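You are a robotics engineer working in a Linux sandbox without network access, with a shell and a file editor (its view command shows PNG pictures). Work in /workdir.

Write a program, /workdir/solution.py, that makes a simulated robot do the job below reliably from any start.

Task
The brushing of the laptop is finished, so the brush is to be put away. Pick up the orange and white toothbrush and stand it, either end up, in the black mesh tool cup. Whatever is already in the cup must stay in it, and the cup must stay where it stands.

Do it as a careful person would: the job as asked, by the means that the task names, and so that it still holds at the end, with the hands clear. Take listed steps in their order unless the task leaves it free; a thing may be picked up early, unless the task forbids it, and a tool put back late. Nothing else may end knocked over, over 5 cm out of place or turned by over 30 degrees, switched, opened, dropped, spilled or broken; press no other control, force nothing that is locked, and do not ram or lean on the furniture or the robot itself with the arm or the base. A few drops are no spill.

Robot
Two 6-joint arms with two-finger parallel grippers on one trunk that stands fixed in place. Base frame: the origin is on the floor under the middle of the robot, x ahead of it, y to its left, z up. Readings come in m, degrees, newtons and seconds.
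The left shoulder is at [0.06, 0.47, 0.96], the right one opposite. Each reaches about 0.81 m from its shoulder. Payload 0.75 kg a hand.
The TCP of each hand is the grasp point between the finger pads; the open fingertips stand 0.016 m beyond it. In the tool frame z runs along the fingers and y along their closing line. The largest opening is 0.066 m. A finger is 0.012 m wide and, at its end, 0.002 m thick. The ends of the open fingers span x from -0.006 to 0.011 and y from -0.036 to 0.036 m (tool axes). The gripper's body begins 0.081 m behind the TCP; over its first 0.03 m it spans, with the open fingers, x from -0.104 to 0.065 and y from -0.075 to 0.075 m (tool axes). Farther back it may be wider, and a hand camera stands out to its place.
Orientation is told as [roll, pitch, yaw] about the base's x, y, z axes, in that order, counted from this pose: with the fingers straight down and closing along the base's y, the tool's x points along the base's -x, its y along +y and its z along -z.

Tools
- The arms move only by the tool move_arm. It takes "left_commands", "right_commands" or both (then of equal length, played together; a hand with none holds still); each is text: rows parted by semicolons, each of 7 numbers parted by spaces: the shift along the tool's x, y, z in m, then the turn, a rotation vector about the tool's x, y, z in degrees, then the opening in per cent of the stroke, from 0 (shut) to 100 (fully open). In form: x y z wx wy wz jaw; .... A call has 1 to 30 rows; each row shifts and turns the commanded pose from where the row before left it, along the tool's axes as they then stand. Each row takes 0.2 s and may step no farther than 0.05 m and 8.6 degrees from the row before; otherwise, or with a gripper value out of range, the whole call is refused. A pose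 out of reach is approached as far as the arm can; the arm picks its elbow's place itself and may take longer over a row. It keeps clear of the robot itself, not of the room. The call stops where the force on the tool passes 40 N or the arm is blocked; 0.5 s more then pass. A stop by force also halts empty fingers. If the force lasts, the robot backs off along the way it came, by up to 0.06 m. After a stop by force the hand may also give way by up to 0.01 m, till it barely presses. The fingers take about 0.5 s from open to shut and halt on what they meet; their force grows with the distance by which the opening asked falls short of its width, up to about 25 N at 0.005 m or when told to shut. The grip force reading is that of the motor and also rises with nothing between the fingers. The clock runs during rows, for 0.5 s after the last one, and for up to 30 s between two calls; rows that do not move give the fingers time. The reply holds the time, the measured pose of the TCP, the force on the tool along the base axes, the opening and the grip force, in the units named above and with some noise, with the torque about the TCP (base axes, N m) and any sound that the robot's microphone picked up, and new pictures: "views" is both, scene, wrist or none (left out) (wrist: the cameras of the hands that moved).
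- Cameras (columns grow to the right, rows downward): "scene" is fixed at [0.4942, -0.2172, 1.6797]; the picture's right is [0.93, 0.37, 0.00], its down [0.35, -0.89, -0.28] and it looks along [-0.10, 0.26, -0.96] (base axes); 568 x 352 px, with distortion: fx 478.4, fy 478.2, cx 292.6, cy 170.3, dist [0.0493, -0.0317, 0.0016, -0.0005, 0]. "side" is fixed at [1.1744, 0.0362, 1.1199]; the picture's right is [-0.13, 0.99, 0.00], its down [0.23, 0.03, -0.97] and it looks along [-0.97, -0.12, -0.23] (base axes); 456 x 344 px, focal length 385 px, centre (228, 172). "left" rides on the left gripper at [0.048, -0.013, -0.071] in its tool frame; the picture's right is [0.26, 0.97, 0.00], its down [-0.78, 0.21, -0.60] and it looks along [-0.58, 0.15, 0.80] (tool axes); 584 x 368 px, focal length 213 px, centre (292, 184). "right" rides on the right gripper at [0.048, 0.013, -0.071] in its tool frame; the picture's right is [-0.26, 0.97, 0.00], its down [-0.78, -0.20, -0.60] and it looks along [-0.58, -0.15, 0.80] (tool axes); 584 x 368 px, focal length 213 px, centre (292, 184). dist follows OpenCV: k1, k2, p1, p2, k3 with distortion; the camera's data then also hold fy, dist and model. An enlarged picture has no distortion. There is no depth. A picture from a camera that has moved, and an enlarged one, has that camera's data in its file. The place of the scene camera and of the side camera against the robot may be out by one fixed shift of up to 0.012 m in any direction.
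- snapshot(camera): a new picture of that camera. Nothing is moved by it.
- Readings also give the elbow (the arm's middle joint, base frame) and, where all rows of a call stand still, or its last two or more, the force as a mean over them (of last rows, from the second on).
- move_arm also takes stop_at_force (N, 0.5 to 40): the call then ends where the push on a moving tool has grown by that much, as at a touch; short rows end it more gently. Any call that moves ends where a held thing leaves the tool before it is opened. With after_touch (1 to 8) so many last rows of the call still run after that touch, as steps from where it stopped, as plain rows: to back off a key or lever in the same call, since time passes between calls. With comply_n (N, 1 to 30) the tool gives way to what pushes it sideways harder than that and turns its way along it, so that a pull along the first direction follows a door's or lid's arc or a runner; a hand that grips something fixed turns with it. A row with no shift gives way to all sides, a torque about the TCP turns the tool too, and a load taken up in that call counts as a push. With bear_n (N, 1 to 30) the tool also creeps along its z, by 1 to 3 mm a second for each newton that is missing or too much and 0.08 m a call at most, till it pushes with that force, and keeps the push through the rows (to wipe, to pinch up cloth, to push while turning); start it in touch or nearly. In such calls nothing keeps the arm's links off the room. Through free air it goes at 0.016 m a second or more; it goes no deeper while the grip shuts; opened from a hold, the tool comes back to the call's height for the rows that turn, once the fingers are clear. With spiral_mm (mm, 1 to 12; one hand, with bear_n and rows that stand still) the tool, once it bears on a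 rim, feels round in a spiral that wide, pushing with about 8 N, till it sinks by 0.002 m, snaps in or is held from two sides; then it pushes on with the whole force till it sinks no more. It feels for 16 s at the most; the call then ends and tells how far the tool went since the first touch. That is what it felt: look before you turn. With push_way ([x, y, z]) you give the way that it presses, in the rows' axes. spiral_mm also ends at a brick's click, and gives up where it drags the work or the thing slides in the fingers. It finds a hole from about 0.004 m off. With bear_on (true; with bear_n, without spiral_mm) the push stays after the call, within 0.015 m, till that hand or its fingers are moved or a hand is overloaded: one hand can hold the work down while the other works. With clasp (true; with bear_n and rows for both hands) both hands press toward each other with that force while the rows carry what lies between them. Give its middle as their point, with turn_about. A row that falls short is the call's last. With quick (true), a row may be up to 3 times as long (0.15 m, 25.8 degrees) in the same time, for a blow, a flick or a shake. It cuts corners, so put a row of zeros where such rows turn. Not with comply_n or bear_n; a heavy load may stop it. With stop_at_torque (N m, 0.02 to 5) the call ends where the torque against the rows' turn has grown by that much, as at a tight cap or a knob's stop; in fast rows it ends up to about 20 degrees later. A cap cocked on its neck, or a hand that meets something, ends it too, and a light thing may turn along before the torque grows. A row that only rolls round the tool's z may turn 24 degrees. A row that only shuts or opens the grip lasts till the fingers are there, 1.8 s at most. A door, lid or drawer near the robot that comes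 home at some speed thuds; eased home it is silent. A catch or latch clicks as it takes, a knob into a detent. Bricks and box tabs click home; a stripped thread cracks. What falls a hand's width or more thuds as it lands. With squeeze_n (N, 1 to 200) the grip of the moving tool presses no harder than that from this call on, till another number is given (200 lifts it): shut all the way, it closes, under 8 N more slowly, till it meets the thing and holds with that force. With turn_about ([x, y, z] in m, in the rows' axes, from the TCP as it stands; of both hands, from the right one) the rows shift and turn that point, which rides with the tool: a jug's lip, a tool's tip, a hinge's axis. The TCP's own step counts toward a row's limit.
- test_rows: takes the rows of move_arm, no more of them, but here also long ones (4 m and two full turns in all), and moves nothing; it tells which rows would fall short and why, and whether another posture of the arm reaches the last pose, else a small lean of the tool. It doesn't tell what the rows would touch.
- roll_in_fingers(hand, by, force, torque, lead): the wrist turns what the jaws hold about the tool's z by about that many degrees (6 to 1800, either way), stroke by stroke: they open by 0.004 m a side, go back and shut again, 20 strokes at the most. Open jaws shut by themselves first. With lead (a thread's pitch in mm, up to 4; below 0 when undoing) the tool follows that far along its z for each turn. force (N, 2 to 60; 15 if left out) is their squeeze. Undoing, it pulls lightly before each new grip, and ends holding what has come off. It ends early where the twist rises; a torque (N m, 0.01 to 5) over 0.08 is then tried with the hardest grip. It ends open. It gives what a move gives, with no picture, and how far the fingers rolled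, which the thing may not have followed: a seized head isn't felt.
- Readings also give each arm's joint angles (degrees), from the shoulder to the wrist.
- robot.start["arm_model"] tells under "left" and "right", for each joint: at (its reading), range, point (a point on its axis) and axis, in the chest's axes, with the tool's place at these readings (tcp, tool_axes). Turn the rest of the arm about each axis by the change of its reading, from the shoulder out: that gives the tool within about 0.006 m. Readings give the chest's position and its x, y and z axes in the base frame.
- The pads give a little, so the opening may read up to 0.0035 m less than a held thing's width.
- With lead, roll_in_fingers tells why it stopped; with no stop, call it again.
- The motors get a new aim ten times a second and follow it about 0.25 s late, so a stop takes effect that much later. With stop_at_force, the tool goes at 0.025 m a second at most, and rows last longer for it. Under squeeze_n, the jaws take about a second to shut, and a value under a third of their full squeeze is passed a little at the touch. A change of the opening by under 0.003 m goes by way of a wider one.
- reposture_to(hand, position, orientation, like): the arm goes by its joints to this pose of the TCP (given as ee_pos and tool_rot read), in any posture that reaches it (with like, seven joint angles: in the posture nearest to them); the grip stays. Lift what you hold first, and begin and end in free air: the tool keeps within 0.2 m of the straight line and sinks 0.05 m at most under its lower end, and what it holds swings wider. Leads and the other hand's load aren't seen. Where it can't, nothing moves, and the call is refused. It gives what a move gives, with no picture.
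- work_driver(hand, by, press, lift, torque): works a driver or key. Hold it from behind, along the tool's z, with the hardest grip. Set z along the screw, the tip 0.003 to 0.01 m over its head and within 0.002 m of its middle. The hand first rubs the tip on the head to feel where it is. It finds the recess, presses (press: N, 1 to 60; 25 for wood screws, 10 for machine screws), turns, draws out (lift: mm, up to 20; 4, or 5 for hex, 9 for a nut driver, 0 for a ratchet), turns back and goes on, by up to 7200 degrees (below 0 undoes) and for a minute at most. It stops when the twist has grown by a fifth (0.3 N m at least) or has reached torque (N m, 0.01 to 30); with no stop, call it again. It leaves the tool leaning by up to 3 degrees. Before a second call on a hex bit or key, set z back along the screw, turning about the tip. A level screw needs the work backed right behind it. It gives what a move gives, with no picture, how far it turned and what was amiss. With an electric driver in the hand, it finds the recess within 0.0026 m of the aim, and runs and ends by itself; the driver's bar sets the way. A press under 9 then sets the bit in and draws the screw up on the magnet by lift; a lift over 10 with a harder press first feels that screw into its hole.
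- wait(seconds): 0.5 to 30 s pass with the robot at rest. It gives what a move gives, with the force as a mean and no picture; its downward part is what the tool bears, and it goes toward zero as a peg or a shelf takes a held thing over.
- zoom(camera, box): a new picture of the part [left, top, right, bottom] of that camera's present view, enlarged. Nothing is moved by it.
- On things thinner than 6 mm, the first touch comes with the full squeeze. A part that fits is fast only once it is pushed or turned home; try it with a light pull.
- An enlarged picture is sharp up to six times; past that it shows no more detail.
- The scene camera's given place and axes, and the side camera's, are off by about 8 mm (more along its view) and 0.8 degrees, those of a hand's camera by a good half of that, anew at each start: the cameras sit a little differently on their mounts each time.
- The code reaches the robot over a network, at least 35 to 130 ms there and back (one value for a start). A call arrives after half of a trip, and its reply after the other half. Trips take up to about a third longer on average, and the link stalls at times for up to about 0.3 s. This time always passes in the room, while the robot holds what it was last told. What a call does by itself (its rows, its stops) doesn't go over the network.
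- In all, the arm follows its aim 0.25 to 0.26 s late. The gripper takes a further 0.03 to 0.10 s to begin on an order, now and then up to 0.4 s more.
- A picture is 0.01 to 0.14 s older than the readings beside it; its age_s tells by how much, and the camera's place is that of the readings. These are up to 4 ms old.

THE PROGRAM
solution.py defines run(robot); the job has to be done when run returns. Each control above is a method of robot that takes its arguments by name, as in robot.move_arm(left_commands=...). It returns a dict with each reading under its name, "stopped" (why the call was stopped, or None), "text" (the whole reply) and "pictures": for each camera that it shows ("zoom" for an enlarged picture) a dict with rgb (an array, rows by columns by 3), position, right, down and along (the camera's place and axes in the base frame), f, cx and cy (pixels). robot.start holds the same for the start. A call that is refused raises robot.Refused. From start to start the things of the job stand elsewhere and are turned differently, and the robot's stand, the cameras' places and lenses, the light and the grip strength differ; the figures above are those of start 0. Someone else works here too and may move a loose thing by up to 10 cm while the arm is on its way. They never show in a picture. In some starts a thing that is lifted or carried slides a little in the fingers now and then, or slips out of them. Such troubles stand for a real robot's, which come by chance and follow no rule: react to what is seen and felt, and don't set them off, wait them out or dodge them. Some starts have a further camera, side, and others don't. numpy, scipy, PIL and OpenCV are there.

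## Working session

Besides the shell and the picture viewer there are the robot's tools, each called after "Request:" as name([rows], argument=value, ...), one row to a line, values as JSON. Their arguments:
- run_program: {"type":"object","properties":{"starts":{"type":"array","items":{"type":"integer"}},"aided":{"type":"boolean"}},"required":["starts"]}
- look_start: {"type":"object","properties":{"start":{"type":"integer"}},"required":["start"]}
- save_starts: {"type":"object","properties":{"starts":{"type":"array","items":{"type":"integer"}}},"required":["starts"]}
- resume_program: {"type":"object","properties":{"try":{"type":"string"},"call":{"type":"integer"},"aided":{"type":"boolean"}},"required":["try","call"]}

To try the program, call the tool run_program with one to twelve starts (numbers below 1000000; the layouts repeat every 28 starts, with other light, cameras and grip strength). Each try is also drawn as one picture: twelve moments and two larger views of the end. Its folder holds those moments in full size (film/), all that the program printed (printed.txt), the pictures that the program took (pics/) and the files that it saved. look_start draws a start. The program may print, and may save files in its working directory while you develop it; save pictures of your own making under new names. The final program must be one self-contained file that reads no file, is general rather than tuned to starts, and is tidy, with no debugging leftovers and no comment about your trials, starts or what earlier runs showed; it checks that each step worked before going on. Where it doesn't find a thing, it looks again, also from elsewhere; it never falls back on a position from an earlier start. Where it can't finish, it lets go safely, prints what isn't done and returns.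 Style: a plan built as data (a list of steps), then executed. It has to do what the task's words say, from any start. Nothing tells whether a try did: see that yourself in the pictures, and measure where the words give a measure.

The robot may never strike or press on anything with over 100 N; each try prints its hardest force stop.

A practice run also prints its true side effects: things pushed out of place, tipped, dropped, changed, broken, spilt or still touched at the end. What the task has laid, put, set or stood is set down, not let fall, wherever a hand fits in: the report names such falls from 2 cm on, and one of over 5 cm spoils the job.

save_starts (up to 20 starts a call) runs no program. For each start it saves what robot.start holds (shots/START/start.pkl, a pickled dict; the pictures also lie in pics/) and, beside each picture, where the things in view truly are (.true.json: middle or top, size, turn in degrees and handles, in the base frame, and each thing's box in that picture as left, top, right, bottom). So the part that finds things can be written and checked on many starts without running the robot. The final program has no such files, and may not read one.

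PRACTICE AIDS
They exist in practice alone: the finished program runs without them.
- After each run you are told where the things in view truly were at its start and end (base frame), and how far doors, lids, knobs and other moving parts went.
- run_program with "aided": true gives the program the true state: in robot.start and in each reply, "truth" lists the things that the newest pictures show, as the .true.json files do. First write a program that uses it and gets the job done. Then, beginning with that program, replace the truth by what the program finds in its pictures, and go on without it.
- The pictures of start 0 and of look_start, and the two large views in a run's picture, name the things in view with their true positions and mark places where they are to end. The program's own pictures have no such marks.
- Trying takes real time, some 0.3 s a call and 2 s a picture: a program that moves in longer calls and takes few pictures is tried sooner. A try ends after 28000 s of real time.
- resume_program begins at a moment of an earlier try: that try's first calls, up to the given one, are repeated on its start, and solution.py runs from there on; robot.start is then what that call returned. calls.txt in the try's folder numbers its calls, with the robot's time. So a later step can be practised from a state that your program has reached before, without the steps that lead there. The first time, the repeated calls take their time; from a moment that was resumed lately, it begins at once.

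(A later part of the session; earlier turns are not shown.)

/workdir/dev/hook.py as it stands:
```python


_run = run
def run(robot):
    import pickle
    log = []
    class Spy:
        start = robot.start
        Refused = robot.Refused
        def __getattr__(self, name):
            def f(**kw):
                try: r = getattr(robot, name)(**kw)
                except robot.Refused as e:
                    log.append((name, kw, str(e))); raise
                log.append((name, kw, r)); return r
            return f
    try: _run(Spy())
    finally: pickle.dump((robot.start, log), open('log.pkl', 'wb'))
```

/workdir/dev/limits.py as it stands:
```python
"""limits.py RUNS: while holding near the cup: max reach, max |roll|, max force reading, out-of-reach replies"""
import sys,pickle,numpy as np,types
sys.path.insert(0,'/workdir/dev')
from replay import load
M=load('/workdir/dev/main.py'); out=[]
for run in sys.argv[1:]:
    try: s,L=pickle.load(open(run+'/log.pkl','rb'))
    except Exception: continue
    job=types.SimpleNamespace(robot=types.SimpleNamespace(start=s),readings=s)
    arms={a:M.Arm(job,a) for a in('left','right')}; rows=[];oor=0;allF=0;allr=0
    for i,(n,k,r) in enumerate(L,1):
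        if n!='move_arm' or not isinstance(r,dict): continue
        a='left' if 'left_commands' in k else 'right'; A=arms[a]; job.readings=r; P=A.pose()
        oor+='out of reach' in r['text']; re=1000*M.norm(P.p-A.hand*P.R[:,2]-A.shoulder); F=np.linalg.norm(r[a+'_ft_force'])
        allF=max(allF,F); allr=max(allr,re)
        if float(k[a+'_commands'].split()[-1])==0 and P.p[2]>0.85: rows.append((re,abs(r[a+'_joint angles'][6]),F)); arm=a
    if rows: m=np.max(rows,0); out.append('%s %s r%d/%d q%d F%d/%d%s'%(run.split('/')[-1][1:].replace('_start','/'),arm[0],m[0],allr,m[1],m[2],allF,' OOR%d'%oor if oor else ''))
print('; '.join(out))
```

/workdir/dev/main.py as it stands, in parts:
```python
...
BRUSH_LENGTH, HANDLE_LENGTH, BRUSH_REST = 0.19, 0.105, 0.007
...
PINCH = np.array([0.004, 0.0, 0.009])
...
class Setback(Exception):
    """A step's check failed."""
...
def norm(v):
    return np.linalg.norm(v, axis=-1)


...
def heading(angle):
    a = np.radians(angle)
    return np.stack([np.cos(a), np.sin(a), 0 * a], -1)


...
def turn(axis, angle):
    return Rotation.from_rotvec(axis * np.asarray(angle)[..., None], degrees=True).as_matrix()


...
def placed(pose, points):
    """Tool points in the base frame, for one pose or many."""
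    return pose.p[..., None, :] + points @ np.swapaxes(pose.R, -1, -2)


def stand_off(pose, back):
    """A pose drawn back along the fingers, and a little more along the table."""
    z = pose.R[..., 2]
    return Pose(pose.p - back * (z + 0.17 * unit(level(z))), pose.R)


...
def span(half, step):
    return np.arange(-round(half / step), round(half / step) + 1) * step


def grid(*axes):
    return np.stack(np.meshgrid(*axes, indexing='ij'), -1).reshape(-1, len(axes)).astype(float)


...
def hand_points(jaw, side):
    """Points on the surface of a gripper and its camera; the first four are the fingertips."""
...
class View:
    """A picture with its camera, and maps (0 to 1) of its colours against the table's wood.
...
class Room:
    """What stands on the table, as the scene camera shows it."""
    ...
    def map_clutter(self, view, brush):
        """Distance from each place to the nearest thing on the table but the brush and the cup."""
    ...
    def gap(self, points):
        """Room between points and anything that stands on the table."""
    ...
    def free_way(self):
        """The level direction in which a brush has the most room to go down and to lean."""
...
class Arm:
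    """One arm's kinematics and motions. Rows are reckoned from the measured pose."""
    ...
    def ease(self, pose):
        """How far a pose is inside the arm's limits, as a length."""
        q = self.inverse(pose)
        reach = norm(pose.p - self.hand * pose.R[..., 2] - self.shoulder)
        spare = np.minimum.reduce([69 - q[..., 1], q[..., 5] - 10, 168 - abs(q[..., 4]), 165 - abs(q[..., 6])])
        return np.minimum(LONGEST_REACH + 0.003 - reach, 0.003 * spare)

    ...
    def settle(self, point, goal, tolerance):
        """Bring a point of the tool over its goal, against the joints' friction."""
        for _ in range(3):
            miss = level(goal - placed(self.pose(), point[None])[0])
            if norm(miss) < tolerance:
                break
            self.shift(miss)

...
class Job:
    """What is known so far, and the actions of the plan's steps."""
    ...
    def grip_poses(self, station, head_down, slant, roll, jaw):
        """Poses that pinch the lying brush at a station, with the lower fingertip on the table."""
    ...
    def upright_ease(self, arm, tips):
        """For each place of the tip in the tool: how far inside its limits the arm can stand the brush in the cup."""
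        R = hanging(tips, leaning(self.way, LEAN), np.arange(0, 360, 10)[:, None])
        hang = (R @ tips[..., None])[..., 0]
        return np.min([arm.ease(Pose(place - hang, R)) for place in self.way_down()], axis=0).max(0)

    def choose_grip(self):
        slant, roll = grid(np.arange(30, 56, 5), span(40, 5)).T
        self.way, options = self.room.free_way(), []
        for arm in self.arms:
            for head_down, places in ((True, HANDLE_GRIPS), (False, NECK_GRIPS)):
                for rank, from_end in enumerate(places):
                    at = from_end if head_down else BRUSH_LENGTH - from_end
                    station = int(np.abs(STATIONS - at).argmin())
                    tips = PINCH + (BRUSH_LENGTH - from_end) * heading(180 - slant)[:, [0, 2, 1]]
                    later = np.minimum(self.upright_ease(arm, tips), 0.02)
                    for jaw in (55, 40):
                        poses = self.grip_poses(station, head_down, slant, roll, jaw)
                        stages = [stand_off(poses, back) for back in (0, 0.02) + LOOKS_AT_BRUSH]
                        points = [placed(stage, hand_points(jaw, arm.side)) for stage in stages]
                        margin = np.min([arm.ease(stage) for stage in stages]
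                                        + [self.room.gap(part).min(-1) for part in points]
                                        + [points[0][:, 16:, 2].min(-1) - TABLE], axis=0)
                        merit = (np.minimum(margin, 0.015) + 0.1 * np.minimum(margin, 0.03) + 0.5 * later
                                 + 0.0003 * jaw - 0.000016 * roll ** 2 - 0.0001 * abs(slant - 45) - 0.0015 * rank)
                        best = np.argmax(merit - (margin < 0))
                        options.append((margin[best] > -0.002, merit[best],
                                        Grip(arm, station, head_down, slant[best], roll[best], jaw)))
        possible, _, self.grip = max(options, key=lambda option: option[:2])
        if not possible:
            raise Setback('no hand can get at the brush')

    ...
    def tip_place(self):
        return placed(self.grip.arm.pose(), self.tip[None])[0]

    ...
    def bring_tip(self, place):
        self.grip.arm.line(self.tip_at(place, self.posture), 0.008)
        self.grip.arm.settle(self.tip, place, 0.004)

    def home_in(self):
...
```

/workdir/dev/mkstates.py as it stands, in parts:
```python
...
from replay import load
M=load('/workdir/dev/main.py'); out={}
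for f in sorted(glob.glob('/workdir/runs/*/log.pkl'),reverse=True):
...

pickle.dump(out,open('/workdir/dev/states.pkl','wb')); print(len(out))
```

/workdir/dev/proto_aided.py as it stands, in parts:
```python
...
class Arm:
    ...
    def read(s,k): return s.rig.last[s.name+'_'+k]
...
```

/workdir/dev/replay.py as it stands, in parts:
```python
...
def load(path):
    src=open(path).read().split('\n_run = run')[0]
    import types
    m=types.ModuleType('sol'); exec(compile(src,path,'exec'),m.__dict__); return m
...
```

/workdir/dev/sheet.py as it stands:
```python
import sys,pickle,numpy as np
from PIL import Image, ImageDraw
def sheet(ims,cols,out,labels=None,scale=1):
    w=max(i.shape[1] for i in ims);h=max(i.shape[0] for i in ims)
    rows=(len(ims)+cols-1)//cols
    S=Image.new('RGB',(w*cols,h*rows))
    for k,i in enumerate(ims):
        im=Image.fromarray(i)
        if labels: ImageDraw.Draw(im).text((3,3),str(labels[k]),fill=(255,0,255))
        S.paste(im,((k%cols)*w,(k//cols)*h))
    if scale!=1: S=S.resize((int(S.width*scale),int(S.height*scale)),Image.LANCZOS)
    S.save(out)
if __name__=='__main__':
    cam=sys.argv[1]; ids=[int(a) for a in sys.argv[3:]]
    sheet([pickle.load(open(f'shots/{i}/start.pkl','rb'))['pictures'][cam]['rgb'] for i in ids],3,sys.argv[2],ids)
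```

```bash
cd /workdir; python - <<'EOF'
s=open('dev/main.py').read()
s=s.replace("tips = PINCH + (BRUSH_LENGTH - from_end) * heading(180 - slant)[:, [0, 2, 1]]","tips = PINCH + turn(np.array([0, 1, 0]), slant) @ [from_end - BRUSH_LENGTH, 0, 0]")
open('dev/main.py','w').write(s)
EOF
python dev/plansim.py dev/main.py | cut -c1-150; echo; python dev/plansim.py dev/main.py 6
```

```text
Traceback (most recent call last):
  File "/workdir/dev/plansim.py", line 30, in <module>
    try: r=dry(st,b,noise)
           ~~~^^^^^^^^^^^^
  File "/workdir/dev/plansim.py", line 11, in dry
    t0=time.time(); job.choose_grip(); t1=time.time()-t0; g=job.grip; A=g.arm; P=job.grip_poses(*g[1:])
                    ~~~~~~~~~~~~~~~^^
  File "dev/main.py", line 823, in choose_grip
    later = np.minimum(self.upright_ease(arm, tips), 0.02)
                       ~~~~~~~~~~~~~~~~~^^^^^^^^^^^
  File "dev/main.py", line 810, in upright_ease
    R = hanging(tips, leaning(self.way, LEAN), np.arange(0, 360, 10)[:, None])
  File "dev/main.py", line 168, in hanging
    return frame(axes, heading(spins)) @ np.swapaxes(frame(unit(PINCH - tip), UP), -1, -2)
           ~~~~~^^^^^^^^^^^^^^^^^^^^^^
  File "dev/main.py", line 95, in frame
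    return np.stack([np.cross(y, z), y, z], -1)
           ~~~~~~~~^^^^^^^^^^^^^^^^^^^^^^^^^^^^
ValueError: all input arrays must have the same shape
Traceback (most recent call last):
  File "/workdir/dev/plansim.py", line 30, in <module>
    try: r=dry(st,b,noise)
           ~~~^^^^^^^^^^^^
  File "/workdir/dev/plansim.py", line 11, in dry
    t0=time.time(); job.choose_grip(); t1=time.time()-t0; g=job.grip; A=g.arm; P=job.grip_poses(*g[1:])
                    ~~~~~~~~~~~~~~~^^
  File "dev/main.py", line 823, in choose_grip
    later = np.minimum(self.upright_ease(arm, tips), 0.02)
                       ~~~~~~~~~~~~~~~~~^^^^^^^^^^^
  File "dev/main.py", line 810, in upright_ease
    R = hanging(tips, leaning(self.way, LEAN), np.arange(0, 360, 10)[:, None])
  File "dev/main.py", line 168, in hanging
    return frame(axes, heading(spins)) @ np.swapaxes(frame(unit(PINCH - tip), UP), -1, -2)
           ~~~~~^^^^^^^^^^^^^^^^^^^^^^
  File "dev/main.py", line 95, in frame
    return np.stack([np.cross(y, z), y, z], -1)
           ~~~~~~~~^^^^^^^^^^^^^^^^^^^^^^^^^^^^
ValueError: all input arrays must have the same shape
```

```bash
cd /workdir; python - <<'EOF'
s=open('dev/main.py').read()
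s=s.replace("    return np.stack([np.cross(y, z), y, z], -1)\n","    return np.stack(np.broadcast_arrays(np.cross(y, z), y, z), -1)\n")
open('dev/main.py','w').write(s)
EOF
python dev/plansim.py dev/main.py | cut -c1-150; echo; python dev/plansim.py dev/main.py 6
```

```text
 2 l H45 sl35 r +0 e0  53 gap  53 r1 564 r2 583 q6 121 jump  46 pitch  28 m1  37 m2  18 sight  20 sight2 -11 aside   0 l1  25 l2  13 t  51
 3 r N55 sl45 r +0 e0  27 gap  24 r1 449 r2 491 q6 102 jump  16 pitch  45 m1  41 m2  11 sight  22 sight2  10 aside   0 l1  19 l2  13 t  51
 4 l N55 sl30 r+15 e0  22 gap   3 r1 579 r2 572 q6 118 jump  17 pitch  30 m1  22 m2  11 sight  18 sight2  17 aside   0 l1  13 l2  13 t  51
 5 l N55 sl45 r -5 e0  31 gap  27 r1 583 r2 580 q6 151 jump  14 pitch  27 m1  18 m2  14 sight  28 sight2  26 aside   0 l1  19 l2  17 t  51
 6 r H40 sl45 r-20 e0  48 gap  15 r1 529 r2 536 q6 112 jump  13 pitch  51 m1  42 m2  13 sight  21 sight2   4 aside   0 l1  22 l2  13 t  49
 7 l H45 sl40 r +0 e0  46 gap  36 r1 569 r2 584 q6 138 jump  16 pitch  27 m1  32 m2  13 sight  23 sight2  11 aside   0 l1  19 l2  13 t  49
 8 l H45 sl45 r +0 e0  43 gap  47 r1 559 r2 588 q6 149 jump  22 pitch  24 m1  42 m2  12 sight  23 sight2   2 aside   0 l1  25 l2  13 t  49
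 9 r H45 sl45 r -5 e0  33 gap  20 r1 575 r2 566 q6  95 jump  10 pitch  77 m1  26 m2  12 sight  20 sight2  19 aside   0 l1  13 l2  13 t  48
10 l N55 sl30 r+15 e0  28 gap  12 r1 570 r2 562 q6 125 jump  22 pitch  24 m1  31 m2  11 sight  18 sight2  17 aside   0 l1  13 l2  13 t  48
11 l H45 sl45 r +0 e0  50 gap  46 r1 582 r2 580 q6 148 jump  16 pitch  28 m1  19 m2  14 sight  26 sight2  23 aside   0 l1  19 l2  17 t  49
12 r N55 sl50 r -5 e0  47 gap  18 r1 499 r2 507 q6 120 jump  13 pitch  47 m1  42 m2  12 sight  21 sight2   6 aside   0 l1  22 l2  13 t  49
13 r H45 sl45 r +0 e0  64 gap  40 r1 453 r2 469 q6 119 jump  24 pitch  23 m1  41 m2  11 sight  21 sight2  14 aside   0 l1  19 l2  13 t  49
14 r H45 sl45 r -5 e0  51 gap  24 r1 470 r2 496 q6  99 jump  14 pitch  51 m1  42 m2  13 sight  17 sight2   5 aside   0 l1  19 l2  13 t  49
15 l H45 sl35 r-20 e0  27 gap  15 r1 588 r2 580 q6 128 jump  17 pitch  31 m1  13 m2  13 sight  18 sight2  18 aside   0 l1  13 l2  13 t  49
16 r N55 sl45 r -5 e0  21 gap  21 r1 431 r2 487 q6 109 jump  25 pitch  34 m1  41 m2  11 sight  21 sight2  13 aside   0 l1  19 l2  13 t  51
17 r H45 sl50 r-15 e0  56 gap  16 r1 495 r2 483 q6 123 jump  17 pitch  37 m1  42 m2  10 sight  20 sight2  19 aside   0 l1  13 l2  13 t  50
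18 r N55 sl45 r +0 e0  20 gap  24 r1 528 r2 519 q6  91 jump  11 pitch  62 m1  41 m2   6 sight  21 sight2  20 aside   0 l1  13 l2  13 t  50
19 r H45 sl45 r +0 e0  33 gap  29 r1 460 r2 529 q6 107 jump  26 pitch  43 m1  43 m2  14 sight  21 sight2   1 aside   0 l1  25 l2  13 t  52
20 l N55 sl40 r +0 e0  45 gap  20 r1 580 r2 586 q6 158 jump  11 pitch  18 m1  21 m2  11 sight  23 sight2  13 aside   0 l1  19 l2  13 t  53
21 l H45 sl45 r +0 e0  27 gap  20 r1 589 r2 582 q6 129 jump  21 pitch  31 m1  12 m2  14 sight  21 sight2   8 aside   0 l1  25 l2  17 t  52
22 r N50 sl45 r+10 e0  18 gap  37 r1 430 r2 531 q6 110 jump  34 pitch  27 m1  42 m2  14 sight  20 sight2  -7 aside   0 l1  25 l2  13 t  53
23 r H45 sl45 r +0 e0  31 gap  31 r1 441 r2 511 q6 123 jump  28 pitch  23 m1  39 m2  13 sight  21 sight2   0 aside   0 l1  25 l2  13 t  52
24 l N55 sl35 r -5 e0  19 gap  13 r1 579 r2 580 q6 125 jump  22 pitch  30 m1  22 m2  15 sight  19 sight2  -5 aside   0 l1  25 l2  13 t  53
25 r H40 sl50 r-10 e0  45 gap  16 r1 443 r2 500 q6 110 jump  23 pitch  47 m1  41 m2  14 sight  22 sight2  -3 aside   0 l1  25 l2  13 t  53
26 r H45 sl50 r-10 e0  58 gap  18 r1 573 r2 578 q6  93 jump  10 pitch  79 m1  28 m2  13 sight  19 sight2   2 aside   0 l1  22 l2  13 t  52
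27 r N55 sl45 r+20 e0   7 gap   9 r1 500 r2 548 q6 103 jump  21 pitch  58 m1  42 m2  14 sight  20 sight2   1 aside   0 l1  25 l2  13 t  53
e0 [ 7 19 33 55 64]; gap [ 3 13 20 43 53]; r1 [430 442 544 583 589]; r2 [469 489 555 584 588]; q6 [ 91  97 120 148 158]; jump [10 11 17 27 46]; pitch 

e0 [ 7 18 36 58 69]; gap [ 3 13 20 46 63]; r1 [400 436 542 581 589]; r2 [445 486 555 584 589]; q6 [ 85  93 118 149 161]; jump [ 9 11 18 34 60]; pitch [13 20 36 67 83]; m1 [12 20 41 42 43]; m2 [ 3 10 13 14 18]; sight [17 18 21 24 35]; sight2 [-13  -5  10  21  31]; aside [0 0 0 0 0]; l1 [13 13 19 25 30]; l2 [13 13 13 17 17]; t [48 51 53 56 63]; 
```

```bash
cd /workdir; cat > dev/opts.py <<'EOF'
import sys,pickle,types,numpy as np
sys.path.insert(0,'/workdir/dev')
from replay import load
M=load('dev/main.py'); S=pickle.load(open('dev/states.pkl','rb'))
for n in map(int,sys.argv[1:]):
    st=S[n]; v=M.View(st['scene'],M.WORK_AREA); room=M.Room(); room.cup,room.sticks=st['cup'],st['sticks']; room.map_clutter(v,st['brush'])
    job=M.Job.__new__(M.Job); job.robot=types.SimpleNamespace(start=st['start']); job.readings=st['start']; job.room=room; job.brush=st['brush']; job.way=room.free_way()
    slant,roll=M.grid(np.arange(30,56,5),M.span(40,5)).T; out=[]
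    for a in('left','right'):
        arm=M.Arm(job,a)
        for hd,pl in((True,M.HANDLE_GRIPS),(False,M.NECK_GRIPS)):
            for rank,fe in enumerate(pl):
                s=int(np.abs(M.STATIONS-(fe if hd else .19-fe)).argmin()); later=job.upright_ease(arm,M.PINCH+M.turn(np.array([0,1,0]),slant)@[fe-.19,0,0])
                for jaw in(55,40):
                    P=job.grip_poses(s,hd,slant,roll,jaw); sg=[M.stand_off(P,b) for b in(0,.02)+M.LOOKS_AT_BRUSH]; pts=[M.placed(x,M.hand_points(jaw,arm.side)) for x in sg]
                    e=np.min([arm.ease(x) for x in sg],0); g=np.min([room.gap(p).min(-1) for p in pts],0); t=pts[0][:,16:,2].min(-1)-M.TABLE; m=np.minimum(np.minimum(e,g),t)
                    me=np.minimum(m,.015)+.1*np.minimum(m,.03)+.5*np.minimum(later,.02)+.0003*jaw-.000016*roll**2-.0001*abs(slant-45)-.0015*rank; b=me.argmax()
                    out.append((me[b],'%s %s%d j%d sl%d r%+d e%.0f g%.0f t%.0f later%.0f'%(a[0],'NH'[hd],fe*1000,jaw,slant[b],roll[b],1e3*e[b],1e3*g[b],1e3*t[b],1e3*later[b])))
    print(n,' | '.join('%.1f %s'%(1e3*m,t) for m,t in sorted(out,reverse=True)[:8]))
EOF
python dev/opts.py 27 22 4 10
```

```text
27 28.3 r N55 j55 sl45 r+20 e7 g9 t17 later89 | 28.2 r N50 j55 sl40 r+20 e10 g9 t22 later99 | 27.3 r N55 j40 sl40 r+25 e15 g14 t19 later101 | 26.9 l N50 j55 sl30 r+5 e16 g6 t42 later14 | 26.0 r N50 j40 sl35 r+25 e17 g15 t24 later101 | 25.2 r N45 j55 sl40 r+20 e13 g9 t22 later98 | 25.1 r N65 j55 sl40 r+30 e18 g15 t15 later98 | 24.4 l N45 j55 sl30 r+0 e30 g6 t45 later15
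22 40.2 r N50 j55 sl45 r+10 e18 g37 t24 later86 | 39.9 r N55 j55 sl45 r+15 e22 g29 t20 later87 | 37.5 r N45 j55 sl45 r+10 e21 g40 t24 later84 | 36.4 r N65 j55 sl45 r+15 e15 g25 t20 later90 | 35.6 r N50 j40 sl45 r+10 e17 g37 t24 later86 | 35.4 r N55 j40 sl45 r+15 e22 g28 t20 later87 | 33.0 r N45 j40 sl45 r+10 e21 g40 t24 later84 | 32.0 l N55 j55 sl30 r-20 e18 g20 t32 later13
4 24.7 l N55 j55 sl30 r+15 e22 g3 t36 later33 | 24.2 l N65 j55 sl35 r+10 e35 g3 t34 later28 | 24.1 l N55 j40 sl30 r+10 e31 g5 t39 later33 | 23.9 r N55 j55 sl30 r+20 e14 g5 t32 later114 | 23.7 l N65 j40 sl30 r+15 e18 g9 t36 later34 | 23.4 r N65 j55 sl35 r+20 e9 g7 t27 later112 | 22.6 l N50 j40 sl30 r+10 e33 g5 t39 later33 | 22.5 r N50 j40 sl35 r+15 e7 g6 t31 later118
10 34.6 l N55 j55 sl30 r+15 e28 g12 t36 later47 | 33.1 l N50 j55 sl30 r+15 e31 g12 t36 later46 | 33.0 l N55 j40 sl30 r+15 e28 g15 t36 later47 | 31.9 l N50 j40 sl30 r+15 e31 g15 t36 later46 | 31.6 l N65 j55 sl30 r+15 e22 g12 t36 later46 | 31.4 l N45 j40 sl45 r+5 e57 g15 t26 later16 | 31.1 l N45 j55 sl40 r+15 e44 g12 t26 later24 | 30.0 l N65 j40 sl30 r+15 e22 g15 t36 later46
```

```bash
cd /workdir; python - <<'EOF'
s=open('dev/main.py').read()
a="merit = (np.minimum(margin, 0.015) + 0.1 * np.minimum(margin, 0.03) + 0.5 * later"
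assert a in s
s=s.replace(a,"merit = (1.5 * np.minimum(margin, 0.015) + 0.1 * np.minimum(margin, 0.03) + 0.5 * later")
a='''        self.grip.arm.settle(self.tip, place, 0.004)
'''
assert a in s
s=s.replace(a,a+'''        if norm(self.tip_place() - place) > 0.03:
            raise Setback('the arm does not bring the tip to its place')
''')
open('dev/main.py','w').write(s)
EOF
python dev/plansim.py dev/main.py | cut -c1-60 | paste - - ; cat dev/main.py dev/hook.py > solution.py
```

```text
 2 l H45 sl35 r +0 e0  53 gap  53 r1 564 r2 583 q6 121 jump 	 3 r N55 sl45 r +0 e0  27 gap  24 r1 449 r2 491 q6 102 jump 
 4 l N65 sl30 r+15 e0  18 gap   9 r1 550 r2 551 q6 112 jump 	 5 l N55 sl45 r -5 e0  31 gap  27 r1 583 r2 580 q6 151 jump 
 6 r H40 sl45 r-20 e0  48 gap  15 r1 529 r2 536 q6 112 jump 	 7 l H45 sl40 r +0 e0  46 gap  36 r1 569 r2 584 q6 138 jump 
 8 l H45 sl45 r +0 e0  43 gap  47 r1 559 r2 588 q6 149 jump 	 9 r H45 sl45 r -5 e0  33 gap  20 r1 575 r2 566 q6  95 jump 
10 l N55 sl30 r+15 e0  28 gap  12 r1 570 r2 562 q6 125 jump 	11 l H45 sl45 r +0 e0  50 gap  46 r1 582 r2 580 q6 148 jump 
12 r N55 sl50 r -5 e0  47 gap  18 r1 499 r2 507 q6 120 jump 	13 r H45 sl45 r +0 e0  64 gap  40 r1 453 r2 469 q6 119 jump 
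14 r H45 sl45 r -5 e0  51 gap  24 r1 470 r2 496 q6  99 jump 	15 l H45 sl35 r-20 e0  27 gap  15 r1 588 r2 580 q6 128 jump 
16 r N55 sl45 r -5 e0  21 gap  21 r1 431 r2 487 q6 109 jump 	17 r H45 sl50 r-15 e0  56 gap  16 r1 495 r2 483 q6 123 jump 
18 r N55 sl45 r +0 e0  20 gap  24 r1 528 r2 519 q6  91 jump 	19 r H45 sl45 r +0 e0  33 gap  29 r1 460 r2 529 q6 107 jump 
20 l N55 sl40 r +0 e0  45 gap  20 r1 580 r2 586 q6 158 jump 	21 l H45 sl45 r +0 e0  27 gap  20 r1 589 r2 582 q6 129 jump 
22 r N50 sl45 r+10 e0  18 gap  37 r1 430 r2 531 q6 110 jump 	23 r H45 sl45 r +0 e0  31 gap  31 r1 441 r2 511 q6 123 jump 
24 l N55 sl35 r -5 e0  19 gap  13 r1 579 r2 580 q6 125 jump 	25 r H40 sl50 r-10 e0  45 gap  16 r1 443 r2 500 q6 110 jump 
26 r H45 sl50 r-10 e0  58 gap  18 r1 573 r2 578 q6  93 jump 	27 r N55 sl40 r+30 e0  23 gap  15 r1 491 r2 538 q6  98 jump 
e0 [18 19 33 55 64]; gap [ 9 14 20 43 53]; r1 [430 442 539 5	
```

Request:
run_program(starts=[27,22,4,10,20], aided=true)

```text
start 27: the program ran to its end; ended at 96 s after 70 calls; force stops 0; side effects: none; picture: runs/020_start27/film.png
truly, at the start (base frame, m): orange toothbrush middle [0.589, 0.04, 0.779], turned 177.0 degrees; mesh tool cup middle [0.58, -0.13, 0.82], turned -90.0 degrees; teal precision screwdriver middle [0.574, -0.146, 0.84], turned -98.0 degrees; grey precision screwdriver middle [0.59, -0.123, 0.83], turned -143.0 degrees; right click key middle [0.54, 0.227, 0.787], slid to -0.0 (shut 0.0, open 0.001); touchpad middle [0.568, 0.246, 0.787], slid to -0.0 (shut 0.0, open 0.001); wad of old tape middle [0.569, -0.211, 0.775]; down arrow key middle [0.598, 0.126, 0.787], slid to -0.0 (shut 0.0, open 0.001); left arrow key middle [0.598, 0.146, 0.787], slid to -0.0 (shut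 0.0, open 0.001); right arrow key middle [0.597, 0.106, 0.787], slid to -0.0 (shut 0.0, open 0.001); right ctrl key middle [0.608, 0.165, 0.787], slid to -0.0 (shut 0.0, open 0.001); up arrow key middle [0.61, 0.125, 0.787], slid to -0.0 (shut 0.0, open 0.001); page up key middle [0.61, 0.146, 0.787], slid to -0.0 (shut 0.0, open 0.001); page down key middle [0.609, 0.105, 0.787], slid to -0.0 (shut 0.0, open 0.001); menu key middle [0.609, 0.183, 0.787], slid to -0.0 (shut 0.0, open 0.001); right alt key middle [0.609, 0.199, 0.787], slid to -0.0 (shut 0.0, open 0.001)
truly, at the end (base frame, m): orange toothbrush middle [0.558, -0.12, 0.853], turned 157.0 degrees; mesh tool cup middle [0.58, -0.13, 0.82], turned -90.0 degrees; row of bristles middle [0.507, -0.098, 0.925], turned to 0.0 degrees (shut -55.0, open 55.0); row of bristles middle [0.509, -0.098, 0.923], turned to 0.0 degrees (shut -55.0, open 55.0); teal precision screwdriver middle [0.575, -0.145, 0.839], turned -96.0 degrees; right click key middle [0.54, 0.227, 0.787], slid to -0.0 (shut 0.0, open 0.001); touchpad middle [0.568, 0.246, 0.787], slid to -0.0 (shut 0.0, open 0.001); wad of old tape middle [0.55, -0.48, 0.775]; wad of old tape middle [0.569, -0.211, 0.775]; fn key middle [0.612, 0.329, 0.787], slid to -0.0 (shut 0.0, open 0.001); home key middle [0.612, 0.314, 0.787], slid to -0.0 (shut 0.0, open 0.001); left ctrl key middle [0.612, 0.348, 0.787], slid to -0.0 (shut 0.0, open 0.001); left alt key middle [0.611, 0.297, 0.787], slid to -0.0 (shut 0.0, open 0.001); grey precision screwdriver middle [0.592, -0.122, 0.831], turned -141.0 degrees
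truly, parts that move: right click key slides from 0 (shut) to 1 (open) mm: -0 at the start, -0 to -0 on the way, -0 at the end; touchpad slides from 0 (shut) to 1 (open) mm: -0 at the start, -0 to -0 on the way, -0 at the end; down arrow key slides from 0 (shut) to 1 (open) mm: -0 at the start, -0 to -0 on the way, -0 at the end; left arrow key slides from 0 (shut) to 1 (open) mm: -0 at the start, -0 to -0 on the way, -0 at the end; right arrow key slides from 0 (shut) to 1 (open) mm: -0 at the start, -0 to -0 on the way, -0 at the end; right ctrl key slides from 0 (shut) to 1 (open) mm: -0 at the start, -0 to -0 on the way, -0 at the end; up arrow key slides from 0 (shut) to 1 (open) mm: -0 at the start, -0 to -0 on the way, -0 at the end; page up key slides from 0 (shut) to 1 (open) mm: -0 at the start, -0 to -0 on the way, -0 at the end
The toothbrush stands in the cup.

start 22: the program ran to its end; ended at 85 s after 62 calls; force stops 0; side effects: none; picture: runs/020_start22/film.png
truly, at the start (base frame, m): orange toothbrush middle [0.598, -0.023, 0.777], turned 172.0 degrees; mesh tool cup middle [0.58, -0.13, 0.82], turned -90.0 degrees; teal precision screwdriver middle [0.574, -0.146, 0.84], turned -98.0 degrees; grey precision screwdriver middle [0.59, -0.123, 0.83], turned -143.0 degrees; wad of old tape middle [0.569, -0.211, 0.775]; right click key middle [0.541, 0.227, 0.787], slid to -0.0 (shut 0.0, open 0.001); wad of old tape middle [0.55, -0.48, 0.775]
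truly, at the end (base frame, m): orange toothbrush middle [0.554, -0.11, 0.868], turned 150.0 degrees; mesh tool cup middle [0.581, -0.129, 0.82], turned -90.0 degrees; row of bristles middle [0.54, -0.099, 0.957], turned to 0.0 degrees (shut -55.0, open 55.0); row of bristles middle [0.54, -0.099, 0.954], turned to 0.0 degrees (shut -55.0, open 55.0); row of bristles middle [0.541, -0.1, 0.948], turned to 0.0 degrees (shut -55.0, open 55.0); row of bristles middle [0.542, -0.101, 0.942], turned to 0.0 degrees (shut -55.0, open 55.0); teal precision screwdriver middle [0.577, -0.143, 0.838], turned -101.0 degrees; right click key middle [0.541, 0.227, 0.787], slid to -0.0 (shut 0.0, open 0.001); touchpad middle [0.568, 0.246, 0.787], slid to -0.0 (shut 0.0, open 0.001); wad of old tape middle [0.55, -0.48, 0.775]; wad of old tape middle [0.569, -0.211, 0.775]; grey precision screwdriver middle [0.593, -0.12, 0.831], turned -170.0 degrees; fn key middle [0.612, 0.329, 0.787], slid to -0.0 (shut 0.0, open 0.001); home key middle [0.612, 0.314, 0.787], slid to -0.0 (shut 0.0, open 0.001); left alt key middle [0.611, 0.297, 0.787], slid to -0.0 (shut 0.0, open 0.001); left ctrl key middle [0.612, 0.348, 0.787], slid to -0.0 (shut 0.0, open 0.001)
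truly, parts that move: right click key slides from 0 (shut) to 1 (open) mm: -0 at the start, -0 to -0 on the way, -0 at the end; touchpad slides from 0 (shut) to 1 (open) mm: -0 at the start, -0 to -0 on the way, -0 at the end; home key slides from 0 (shut) to 1 (open) mm: -0 at the start, -0 to -0 on the way, -0 at the end; fn key slides from 0 (shut) to 1 (open) mm: -0 at the start, -0 to -0 on the way, -0 at the end; left alt key slides from 0 (shut) to 1 (open) mm: -0 at the start, -0 to -0 on the way, -0 at the end; left ctrl key slides from 0 (shut) to 1 (open) mm: -0 at the start, -0 to -0 on the way, -0 at the end; row of bristles turns from -55 (shut) to 55 (open) degrees: -0 at the start, -0 to -0 on the way, -0 at the end; row of bristles turns from -55 (shut) to 55 (open) degrees: -0 at the start, -0 to -0 on the way, -0 at the end
The toothbrush stands in the cup.

start 4: the program ran to its end; ended at 88 s after 61 calls; force stops 0; side effects: none; picture: runs/020_start4/film.png
truly, at the start (base frame, m): orange toothbrush middle [0.57, 0.039, 0.777], turned 175.0 degrees; mesh tool cup middle [0.53, -0.13, 0.82], turned -90.0 degrees; teal precision screwdriver middle [0.524, -0.146, 0.84], turned -98.0 degrees; grey precision screwdriver middle [0.54, -0.123, 0.83], turned -143.0 degrees; wad of old tape middle [0.519, -0.211, 0.775]; right click key middle [0.49, 0.227, 0.787], slid to -0.0 (shut 0.0, open 0.001); right arrow key middle [0.547, 0.106, 0.787], slid to -0.0 (shut 0.0, open 0.001); down arrow key middle [0.548, 0.126, 0.787], slid to -0.0 (shut 0.0, open 0.001); left arrow key middle [0.548, 0.146, 0.787], slid to -0.0 (shut 0.0, open 0.001); page down key middle [0.559, 0.105, 0.787], slid to -0.0 (shut 0.0, open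 0.001); up arrow key middle [0.56, 0.125, 0.787], slid to -0.0 (shut 0.0, open 0.001); page up key middle [0.56, 0.146, 0.787], slid to -0.0 (shut 0.0, open 0.001); right ctrl key middle [0.558, 0.165, 0.787], slid to -0.0 (shut 0.0, open 0.001); right shift key middle [0.575, 0.119, 0.787], slid to -0.0 (shut 0.0, open 0.001); touchpad middle [0.518, 0.246, 0.787], slid to -0.0 (shut 0.0, open 0.001); menu key middle [0.559, 0.183, 0.787], slid to -0.0 (shut 0.0, open 0.001)
truly, at the end (base frame, m): orange toothbrush middle [0.506, -0.126, 0.855], turned 159.0 degrees; mesh tool cup middle [0.53, -0.13, 0.82], turned -90.0 degrees; row of bristles middle [0.463, -0.107, 0.933], turned to 0.0 degrees (shut -55.0, open 55.0); row of bristles middle [0.465, -0.107, 0.93], turned to 0.0 degrees (shut -55.0, open 55.0); row of bristles middle [0.466, -0.108, 0.928], turned to 0.0 degrees (shut -55.0, open 55.0); row of bristles middle [0.468, -0.109, 0.925], turned to 0.0 degrees (shut -55.0, open 55.0); row of bristles middle [0.469, -0.109, 0.923], turned to 0.0 degrees (shut -55.0, open 55.0); row of bristles middle [0.471, -0.11, 0.92], turned to 0.0 degrees (shut -55.0, open 55.0); row of bristles middle [0.472, -0.11, 0.918], turned to 0.0 degrees (shut -55.0, open 55.0); row of bristles middle [0.474, -0.111, 0.915], turned to 0.0 degrees (shut -55.0, open 55.0); teal precision screwdriver middle [0.524, -0.145, 0.839], turned -97.0 degrees; right click key middle [0.49, 0.227, 0.787], slid to -0.0 (shut 0.0, open 0.001); touchpad middle [0.518, 0.246, 0.787], slid to -0.0 (shut 0.0, open 0.001); fn key middle [0.562, 0.329, 0.787], slid to -0.0 (shut 0.0, open 0.001); home key middle [0.562, 0.314, 0.787], slid to -0.0 (shut 0.0, open 0.001); left ctrl key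 middle [0.562, 0.348, 0.787], slid to -0.0 (shut 0.0, open 0.001)
truly, parts that move: right click key slides from 0 (shut) to 1 (open) mm: -0 at the start, -0 to -0 on the way, -0 at the end; right arrow key slides from 0 (shut) to 1 (open) mm: -0 at the start, -0 to -0 on the way, -0 at the end; down arrow key slides from 0 (shut) to 1 (open) mm: -0 at the start, -0 to -0 on the way, -0 at the end; left arrow key slides from 0 (shut) to 1 (open) mm: -0 at the start, -0 to -0 on the way, -0 at the end; page down key slides from 0 (shut) to 1 (open) mm: -0 at the start, -0 to -0 on the way, -0 at the end; up arrow key slides from 0 (shut) to 1 (open) mm: -0 at the start, -0 to -0 on the way, -0 at the end; page up key slides from 0 (shut) to 1 (open) mm: -0 at the start, -0 to -0 on the way, -0 at the end; right ctrl key slides from 0 (shut) to 1 (open) mm: -0 at the start, -0 to -0 on the way, -0 at the end
The toothbrush stands in the cup.

start 10: the program ran to its end; ended at 79 s after 56 calls; force stops 0; side effects: none; picture: runs/020_start10/film.png
truly, at the start (base frame, m): orange toothbrush middle [0.589, 0.089, 0.779], turned 179.0 degrees; mesh tool cup middle [0.58, -0.08, 0.82], turned -90.0 degrees; teal precision screwdriver middle [0.574, -0.096, 0.84], turned -98.0 degrees; right click key middle [0.54, 0.277, 0.787], slid to -0.0 (shut 0.0, open 0.001); right arrow key middle [0.597, 0.156, 0.787], slid to -0.0 (shut 0.0, open 0.001); down arrow key middle [0.598, 0.176, 0.787], slid to -0.0 (shut 0.0, open 0.001); left arrow key middle [0.598, 0.196, 0.787], slid to -0.0 (shut 0.0, open 0.001); touchpad middle [0.568, 0.296, 0.787], slid to -0.0 (shut 0.0, open 0.001); page down key middle [0.609, 0.155, 0.787], slid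 to -0.0 (shut 0.0, open 0.001); up arrow key middle [0.61, 0.175, 0.787], slid to -0.0 (shut 0.0, open 0.001); page up key middle [0.61, 0.196, 0.787], slid to -0.0 (shut 0.0, open 0.001); right ctrl key middle [0.608, 0.215, 0.787], slid to -0.0 (shut 0.0, open 0.001); grey precision screwdriver middle [0.59, -0.073, 0.83], turned -143.0 degrees; menu key middle [0.609, 0.233, 0.787], slid to -0.0 (shut 0.0, open 0.001); right shift key middle [0.625, 0.169, 0.787], slid to -0.0 (shut 0.0, open 0.001); slash key middle [0.626, 0.203, 0.787], slid to -0.0 (shut 0.0, open 0.001)
truly, at the end (base frame, m): orange toothbrush middle [0.559, -0.066, 0.856], turned 150.0 degrees; mesh tool cup middle [0.58, -0.08, 0.82], turned -90.0 degrees; right click key middle [0.54, 0.277, 0.787], slid to -0.0 (shut 0.0, open 0.001); row of bristles middle [0.523, -0.045, 0.936], turned to 0.0 degrees (shut -55.0, open 55.0); row of bristles middle [0.524, -0.046, 0.933], turned to 0.0 degrees (shut -55.0, open 55.0); row of bristles middle [0.525, -0.046, 0.931], turned to 0.0 degrees (shut -55.0, open 55.0); row of bristles middle [0.526, -0.047, 0.928], turned to 0.0 degrees (shut -55.0, open 55.0); row of bristles middle [0.528, -0.048, 0.926], turned to 0.0 degrees (shut -55.0, open 55.0); row of bristles middle [0.529, -0.048, 0.923], turned to 0.0 degrees (shut -55.0, open 55.0); row of bristles middle [0.53, -0.049, 0.92], turned to 0.0 degrees (shut -55.0, open 55.0); row of bristles middle [0.532, -0.05, 0.918], turned to 0.0 degrees (shut -55.0, open 55.0); row of bristles middle [0.533, -0.051, 0.915], turned to 0.0 degrees (shut -55.0, open 55.0); touchpad middle [0.568, 0.296, 0.787], slid to -0.0 (shut 0.0, open 0.001); teal precision screwdriver middle [0.575, -0.095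, 0.839], turned -98.0 degrees; wad of old tape middle [0.55, -0.43, 0.775]; ink pad middle [0.445, -0.58, 0.76], turned -90.0 degrees
truly, parts that move: right click key slides from 0 (shut) to 1 (open) mm: -0 at the start, -0 to -0 on the way, -0 at the end; right arrow key slides from 0 (shut) to 1 (open) mm: -0 at the start, -0 to -0 on the way, -0 at the end; down arrow key slides from 0 (shut) to 1 (open) mm: -0 at the start, -0 to -0 on the way, -0 at the end; left arrow key slides from 0 (shut) to 1 (open) mm: -0 at the start, -0 to -0 on the way, -0 at the end; touchpad slides from 0 (shut) to 1 (open) mm: -0 at the start, -0 to -0 on the way, -0 at the end; page down key slides from 0 (shut) to 1 (open) mm: -0 at the start, -0 to -0 on the way, -0 at the end; up arrow key slides from 0 (shut) to 1 (open) mm: -0 at the start, -0 to -0 on the way, -0 at the end; page up key slides from 0 (shut) to 1 (open) mm: -0 at the start, -0 to -0 on the way, -0 at the end
The toothbrush stands in the cup.

start 20: the program ran to its end; ended at 82 s after 59 calls; force stops 0; side effects: none; picture: runs/020_start20/film.png
truly, at the start (base frame, m): orange toothbrush middle [0.554, -0.002, 0.777], turned 172.0 degrees; mesh tool cup middle [0.53, -0.13, 0.82], turned -90.0 degrees; teal precision screwdriver middle [0.524, -0.146, 0.84], turned -98.0 degrees; grey precision screwdriver middle [0.54, -0.123, 0.83], turned -143.0 degrees; right click key middle [0.491, 0.227, 0.787], slid to -0.0 (shut 0.0, open 0.001); right arrow key middle [0.547, 0.105, 0.787], slid to -0.0 (shut 0.0, open 0.001); wad of old tape middle [0.519, -0.211, 0.775]; down arrow key middle [0.548, 0.126, 0.787], slid to -0.0 (shut 0.0, open 0.001); left arrow key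 middle [0.548, 0.146, 0.787], slid to -0.0 (shut 0.0, open 0.001); page down key middle [0.559, 0.105, 0.787], slid to -0.0 (shut 0.0, open 0.001); up arrow key middle [0.56, 0.125, 0.787], slid to -0.0 (shut 0.0, open 0.001); page up key middle [0.56, 0.146, 0.787], slid to -0.0 (shut 0.0, open 0.001); right ctrl key middle [0.558, 0.165, 0.787], slid to -0.0 (shut 0.0, open 0.001); touchpad middle [0.518, 0.246, 0.787], slid to -0.0 (shut 0.0, open 0.001); right shift key middle [0.575, 0.119, 0.787], slid to -0.0 (shut 0.0, open 0.001); menu key middle [0.559, 0.183, 0.787], slid to -0.0 (shut 0.0, open 0.001)
truly, at the end (base frame, m): orange toothbrush middle [0.506, -0.115, 0.861], turned 167.0 degrees; mesh tool cup middle [0.53, -0.13, 0.82], turned -90.0 degrees; row of bristles middle [0.472, -0.105, 0.945], turned to 0.0 degrees (shut -55.0, open 55.0); row of bristles middle [0.473, -0.105, 0.942], turned to 0.0 degrees (shut -55.0, open 55.0); row of bristles middle [0.474, -0.105, 0.94], turned to 0.0 degrees (shut -55.0, open 55.0); row of bristles middle [0.475, -0.106, 0.937], turned to 0.0 degrees (shut -55.0, open 55.0); row of bristles middle [0.476, -0.106, 0.934], turned to 0.0 degrees (shut -55.0, open 55.0); row of bristles middle [0.477, -0.106, 0.931], turned to 0.0 degrees (shut -55.0, open 55.0); row of bristles middle [0.478, -0.106, 0.929], turned to 0.0 degrees (shut -55.0, open 55.0); row of bristles middle [0.48, -0.107, 0.926], turned to 0.0 degrees (shut -55.0, open 55.0); row of bristles middle [0.481, -0.107, 0.923], turned to 0.0 degrees (shut -55.0, open 55.0); teal precision screwdriver middle [0.524, -0.146, 0.84], turned -98.0 degrees; right click key middle [0.491, 0.227, 0.787], slid to -0.0 (shut 0.0, open 0.001); touchpad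 middle [0.518, 0.246, 0.787], slid to -0.0 (shut 0.0, open 0.001); fn key middle [0.562, 0.329, 0.787], slid to -0.0 (shut 0.0, open 0.001); home key middle [0.562, 0.314, 0.787], slid to -0.0 (shut 0.0, open 0.001)
truly, parts that move: right click key slides from 0 (shut) to 1 (open) mm: -0 at the start, -0 to -0 on the way, -0 at the end; right arrow key slides from 0 (shut) to 1 (open) mm: -0 at the start, -0 to -0 on the way, -0 at the end; down arrow key slides from 0 (shut) to 1 (open) mm: -0 at the start, -0 to -0 on the way, -0 at the end; left arrow key slides from 0 (shut) to 1 (open) mm: -0 at the start, -0 to -0 on the way, -0 at the end; page down key slides from 0 (shut) to 1 (open) mm: -0 at the start, -0 to -0 on the way, -0 at the end; up arrow key slides from 0 (shut) to 1 (open) mm: -0 at the start, -0 to -0 on the way, -0 at the end; page up key slides from 0 (shut) to 1 (open) mm: -0 at the start, -0 to -0 on the way, -0 at the end; right ctrl key slides from 0 (shut) to 1 (open) mm: -0 at the start, -0 to -0 on the way, -0 at the end
The toothbrush stands in the cup.
```

```bash
cd /workdir; python dev/summ.py runs/020_start*; python dev/limits.py runs/020_*; cat > dev/tools.py <<'EOF'
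"""tools.py RUN [FIRST]: the screwdrivers' and the brush's true places per call"""
import sys,pickle,numpy as np
s,L=pickle.load(open(sys.argv[1]+'/log.pkl','rb')); last=None
for i,(n,k,r) in enumerate(L,1):
    if not isinstance(r,dict) or i<int(sys.argv[2]): continue
    T={t['name'].split()[0]:t for t in r.get('truth',[]) if 'screwd' in t['name'] or 'toothb' in t['name'] or 'cup' in t['name']}
    a='left' if 'left_commands' in k else 'right'
    print(i,n[:4],r.get(a+'_ee_pos') if n=='move_arm' else '',r.get(a+'_ft_force') if n=='move_arm' else '',' '.join('%s %s y%d t%d z%.3f'%(x[:2],np.round(np.array(t['centre'])*1000).astype(int),t['yaw'],t['tilt'],t['foot_top_z'][0]) for x,t in sorted(T.items()) if x!='mesh'))
EOF
python dev/tools.py runs/020_start22 34; python dev/replay.py runs/020_start22 -p /tmp/r22.png | grep -v wrist
```

```text
020_start10  calls 56 cup events [] release(foot,drop) (2, 12) in hand (38, 38, 48) stops 0 0
020_start20  calls 59 cup events [] release(foot,drop) (2, 5) in hand (54, 52, 56) stops 0 0
020_start22  calls 62 cup events [] release(foot,drop) (2, 1) in hand (43, 42, 53) stops 0 0
020_start27  calls 70 cup events [] release(foot,drop) (2, 15) in hand (54, 40, 54) stops 0 0
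020_start4   calls 61 cup events [] release(foot,drop) (2, 12) in hand (45, 44, 56) stops 0 0
20/10 l r598/598 q129 F29/30; 20/20 l r596/596 q147 F31/31; 20/22 r r588/588 q115 F21/31; 20/27 r r581/581 q96 F26/26; 20/4 r r600/600 q71 F20/29
34 zoom   gr [ 590 -123  830] y-143 t36 z0.770 or [597 -30 960] y170 t79 z0.949 te [ 574 -146  840] y-98 t33 z0.769
35 move [0.5236, -0.1426, 1.0718] [11.8, 14.0, -0.5] gr [ 590 -123  830] y-143 t36 z0.770 or [ 538 -109 1033] y-149 t99 z0.942 te [ 574 -146  840] y-98 t33 z0.769
36 move [0.5075, -0.1544, 1.0713] [11.2, 12.4, -0.5] gr [ 590 -123  830] y-143 t36 z0.770 or [ 523 -129 1030] y-177 t80 z0.940 te [ 574 -146  840] y-98 t33 z0.769
37 zoom   gr [ 590 -123  830] y-143 t36 z0.770 or [ 523 -129 1030] y-178 t80 z0.940 te [ 574 -146  840] y-98 t33 z0.769
38 move [0.5148, -0.1568, 1.0675] [-12.0, -9.6, -0.5] gr [ 590 -123  830] y-143 t36 z0.770 or [ 530 -131 1026] y-178 t80 z0.936 te [ 574 -146  840] y-98 t33 z0.769
39 move [0.5159, -0.1572, 1.0358] [1.0, 3.4, 5.5] gr [ 590 -123  830] y-143 t36 z0.770 or [ 530 -132  992] y-179 t80 z0.901 te [ 574 -146  840] y-98 t33 z0.769
40 zoom   gr [ 590 -123  830] y-143 t36 z0.770 or [ 530 -132  991] y-179 t80 z0.901 te [ 574 -146  840] y-98 t33 z0.769
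41 move [0.5541, -0.1348, 1.0496] [-13.8, -16.2, -5.1] gr [ 590 -123  830] y-143 t36 z0.770 or [ 567 -122 1005] y152 t85 z0.910 te [ 574 -146  840] y-98 t33 z0.769
42 zoom   gr [ 590 -123  830] y-143 t36 z0.770 or [ 568 -121 1005] y152 t85 z0.910 te [ 574 -146  840] y-98 t33 z0.769
43 move [0.5523, -0.1345, 0.9983] [3.0, 3.9, 5.7] gr [ 590 -123  830] y-143 t36 z0.770 or [ 564 -120  952] y149 t84 z0.857 te [ 574 -146  840] y-98 t33 z0.769
44 zoom   gr [ 590 -123  830] y-143 t36 z0.770 or [ 564 -120  952] y149 t84 z0.857 te [ 574 -146  840] y-98 t33 z0.769
45 move [0.5594, -0.1354, 0.9422] [1.8, 3.5, 6.5] gr [ 593 -120  831] y-169 t36 z0.770 or [ 571 -120  895] y148 t84 z0.799 te [ 577 -144  838] y-100 t35 z0.769
46 move [0.5606, -0.1359, 0.9387] [0.8, 3.9, 5.2] gr [ 593 -120  831] y-169 t36 z0.770 or [ 572 -121  891] y148 t84 z0.796 te [ 577 -144  838] y-100 t35 z0.769
47 move [0.5615, -0.1363, 0.9361] [1.6, 3.7, 5.0] gr [ 593 -120  831] y-169 t35 z0.770 or [ 572 -121  889] y148 t84 z0.793 te [ 577 -144  838] y-100 t35 z0.769
48 move [0.5621, -0.1364, 0.9328] [1.3, 3.3, 4.7] gr [ 593 -120  831] y-169 t35 z0.770 or [ 573 -121  885] y148 t84 z0.790 te [ 577 -144  838] y-100 t35 z0.769
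49 move [0.5627, -0.1369, 0.9299] [2.9, 3.8, 5.3] gr [ 593 -120  831] y-169 t35 z0.770 or [ 574 -121  882] y148 t84 z0.787 te [ 577 -144  838] y-101 t35 z0.769
50 move [0.5624, -0.1373, 0.9269] [2.3, 3.3, 5.1] gr [ 593 -120  831] y-169 t35 z0.770 or [ 573 -122  879] y148 t84 z0.784 te [ 577 -144  838] y-101 t35 z0.769
51 move [0.5626, -0.1373, 0.9232] [0.2, 1.5, 3.9] gr [ 593 -120  831] y-169 t35 z0.770 or [ 573 -122  875] y147 t84 z0.780 te [ 577 -144  838] y-101 t35 z0.769
52 move [0.5628, -0.1374, 0.921] [2.6, 2.7, 5.2] gr [ 593 -120  831] y-169 t35 z0.770 or [ 574 -122  873] y148 t84 z0.778 te [ 577 -144  838] y-101 t35 z0.769
53 move [0.5631, -0.1371, 0.9178] [0.9, 2.6, 4.8] gr [ 593 -120  831] y-169 t35 z0.770 or [ 574 -122  870] y148 t84 z0.774 te [ 577 -144  838] y-101 t35 z0.769
54 move [0.5631, -0.1373, 0.9156] [3.1, 2.0, 5.6] gr [ 593 -120  831] y-169 t35 z0.770 or [ 574 -122  868] y148 t84 z0.772 te [ 577 -144  838] y-100 t35 z0.769
55 move [0.563, -0.137, 0.9154] [2.3, 5.0, 7.7] gr [ 593 -120  831] y-169 t35 z0.770 or [ 574 -121  867] y148 t84 z0.772 te [ 577 -143  838] y-100 t35 z0.769
56 move [0.5635, -0.1367, 0.9154] [1.8, 3.0, 8.4] gr [ 593 -120  831] y-169 t35 z0.770 or [ 574 -121  867] y148 t84 z0.772 te [ 577 -143  838] y-101 t35 z0.769
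57 move [0.5636, -0.1366, 0.9153] [-0.7, -0.2, 4.8] gr [ 593 -120  831] y-169 t35 z0.770 or [ 574 -121  867] y148 t84 z0.772 te [ 577 -143  838] y-101 t35 z0.769
58 move [0.5623, -0.1364, 0.9129] [-1.3, -2.4, 3.7] gr [ 593 -120  831] y-170 t35 z0.770 or [ 572 -112  866] y133 t80 z0.771 te [ 577 -143  838] y-101 t35 z0.769
59 move [0.562, -0.1357, 0.925] [-1.6, -2.3, -8.5] gr [ 593 -120  831] y-170 t35 z0.770 or [ 574 -112  868] y122 t82 z0.772 te [ 577 -143  838] y-101 t35 z0.769
60 move [0.4927, -0.1264, 1.0064] [12.8, 14.6, -2.5] gr [ 593 -120  831] y-170 t35 z0.770 or [ 554 -110  868] y150 t87 z0.772 te [ 577 -143  838] y-101 t35 z0.769
61 move [0.279, -0.3313, 1.0843] [9.8, 6.8, 6.4] gr [ 593 -120  831] y-170 t35 z0.770 or [ 554 -110  868] y150 t87 z0.772 te [ 577 -143  838] y-101 t35 z0.769
62 zoom   gr [ 593 -120  831] y-170 t35 z0.770 or [ 554 -110  868] y150 t87 z0.772 te [ 577 -143  838] y-101 t35 z0.769
   grip right (27, False, np.float64(45.0), np.float64(10.0), 55)
   [37] held match 0.75 dpinch [-14.   1.   0.] dtip [-5.  4.  4.] tip [ 0.567 -0.128  0.949]
   way [-0.906  0.423  0.   ] axis [-0.475 -0.047  0.878] toolz [ 0.88   0.265 -0.395] shift [-0.017  0.015  0.   ]
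   [40] held match 0.74 dpinch [0. 1. 0.] dtip [-2.  0. -2.] tip [ 0.572 -0.133  0.911]
   way [-0.906  0.423  0.   ] axis [-0.204  0.095  0.974] toolz [ 0.783 -0.117 -0.611] shift [-0.017  0.016  0.   ]
   [62] standing 0.60
The toothbrush stands in the cup.
```

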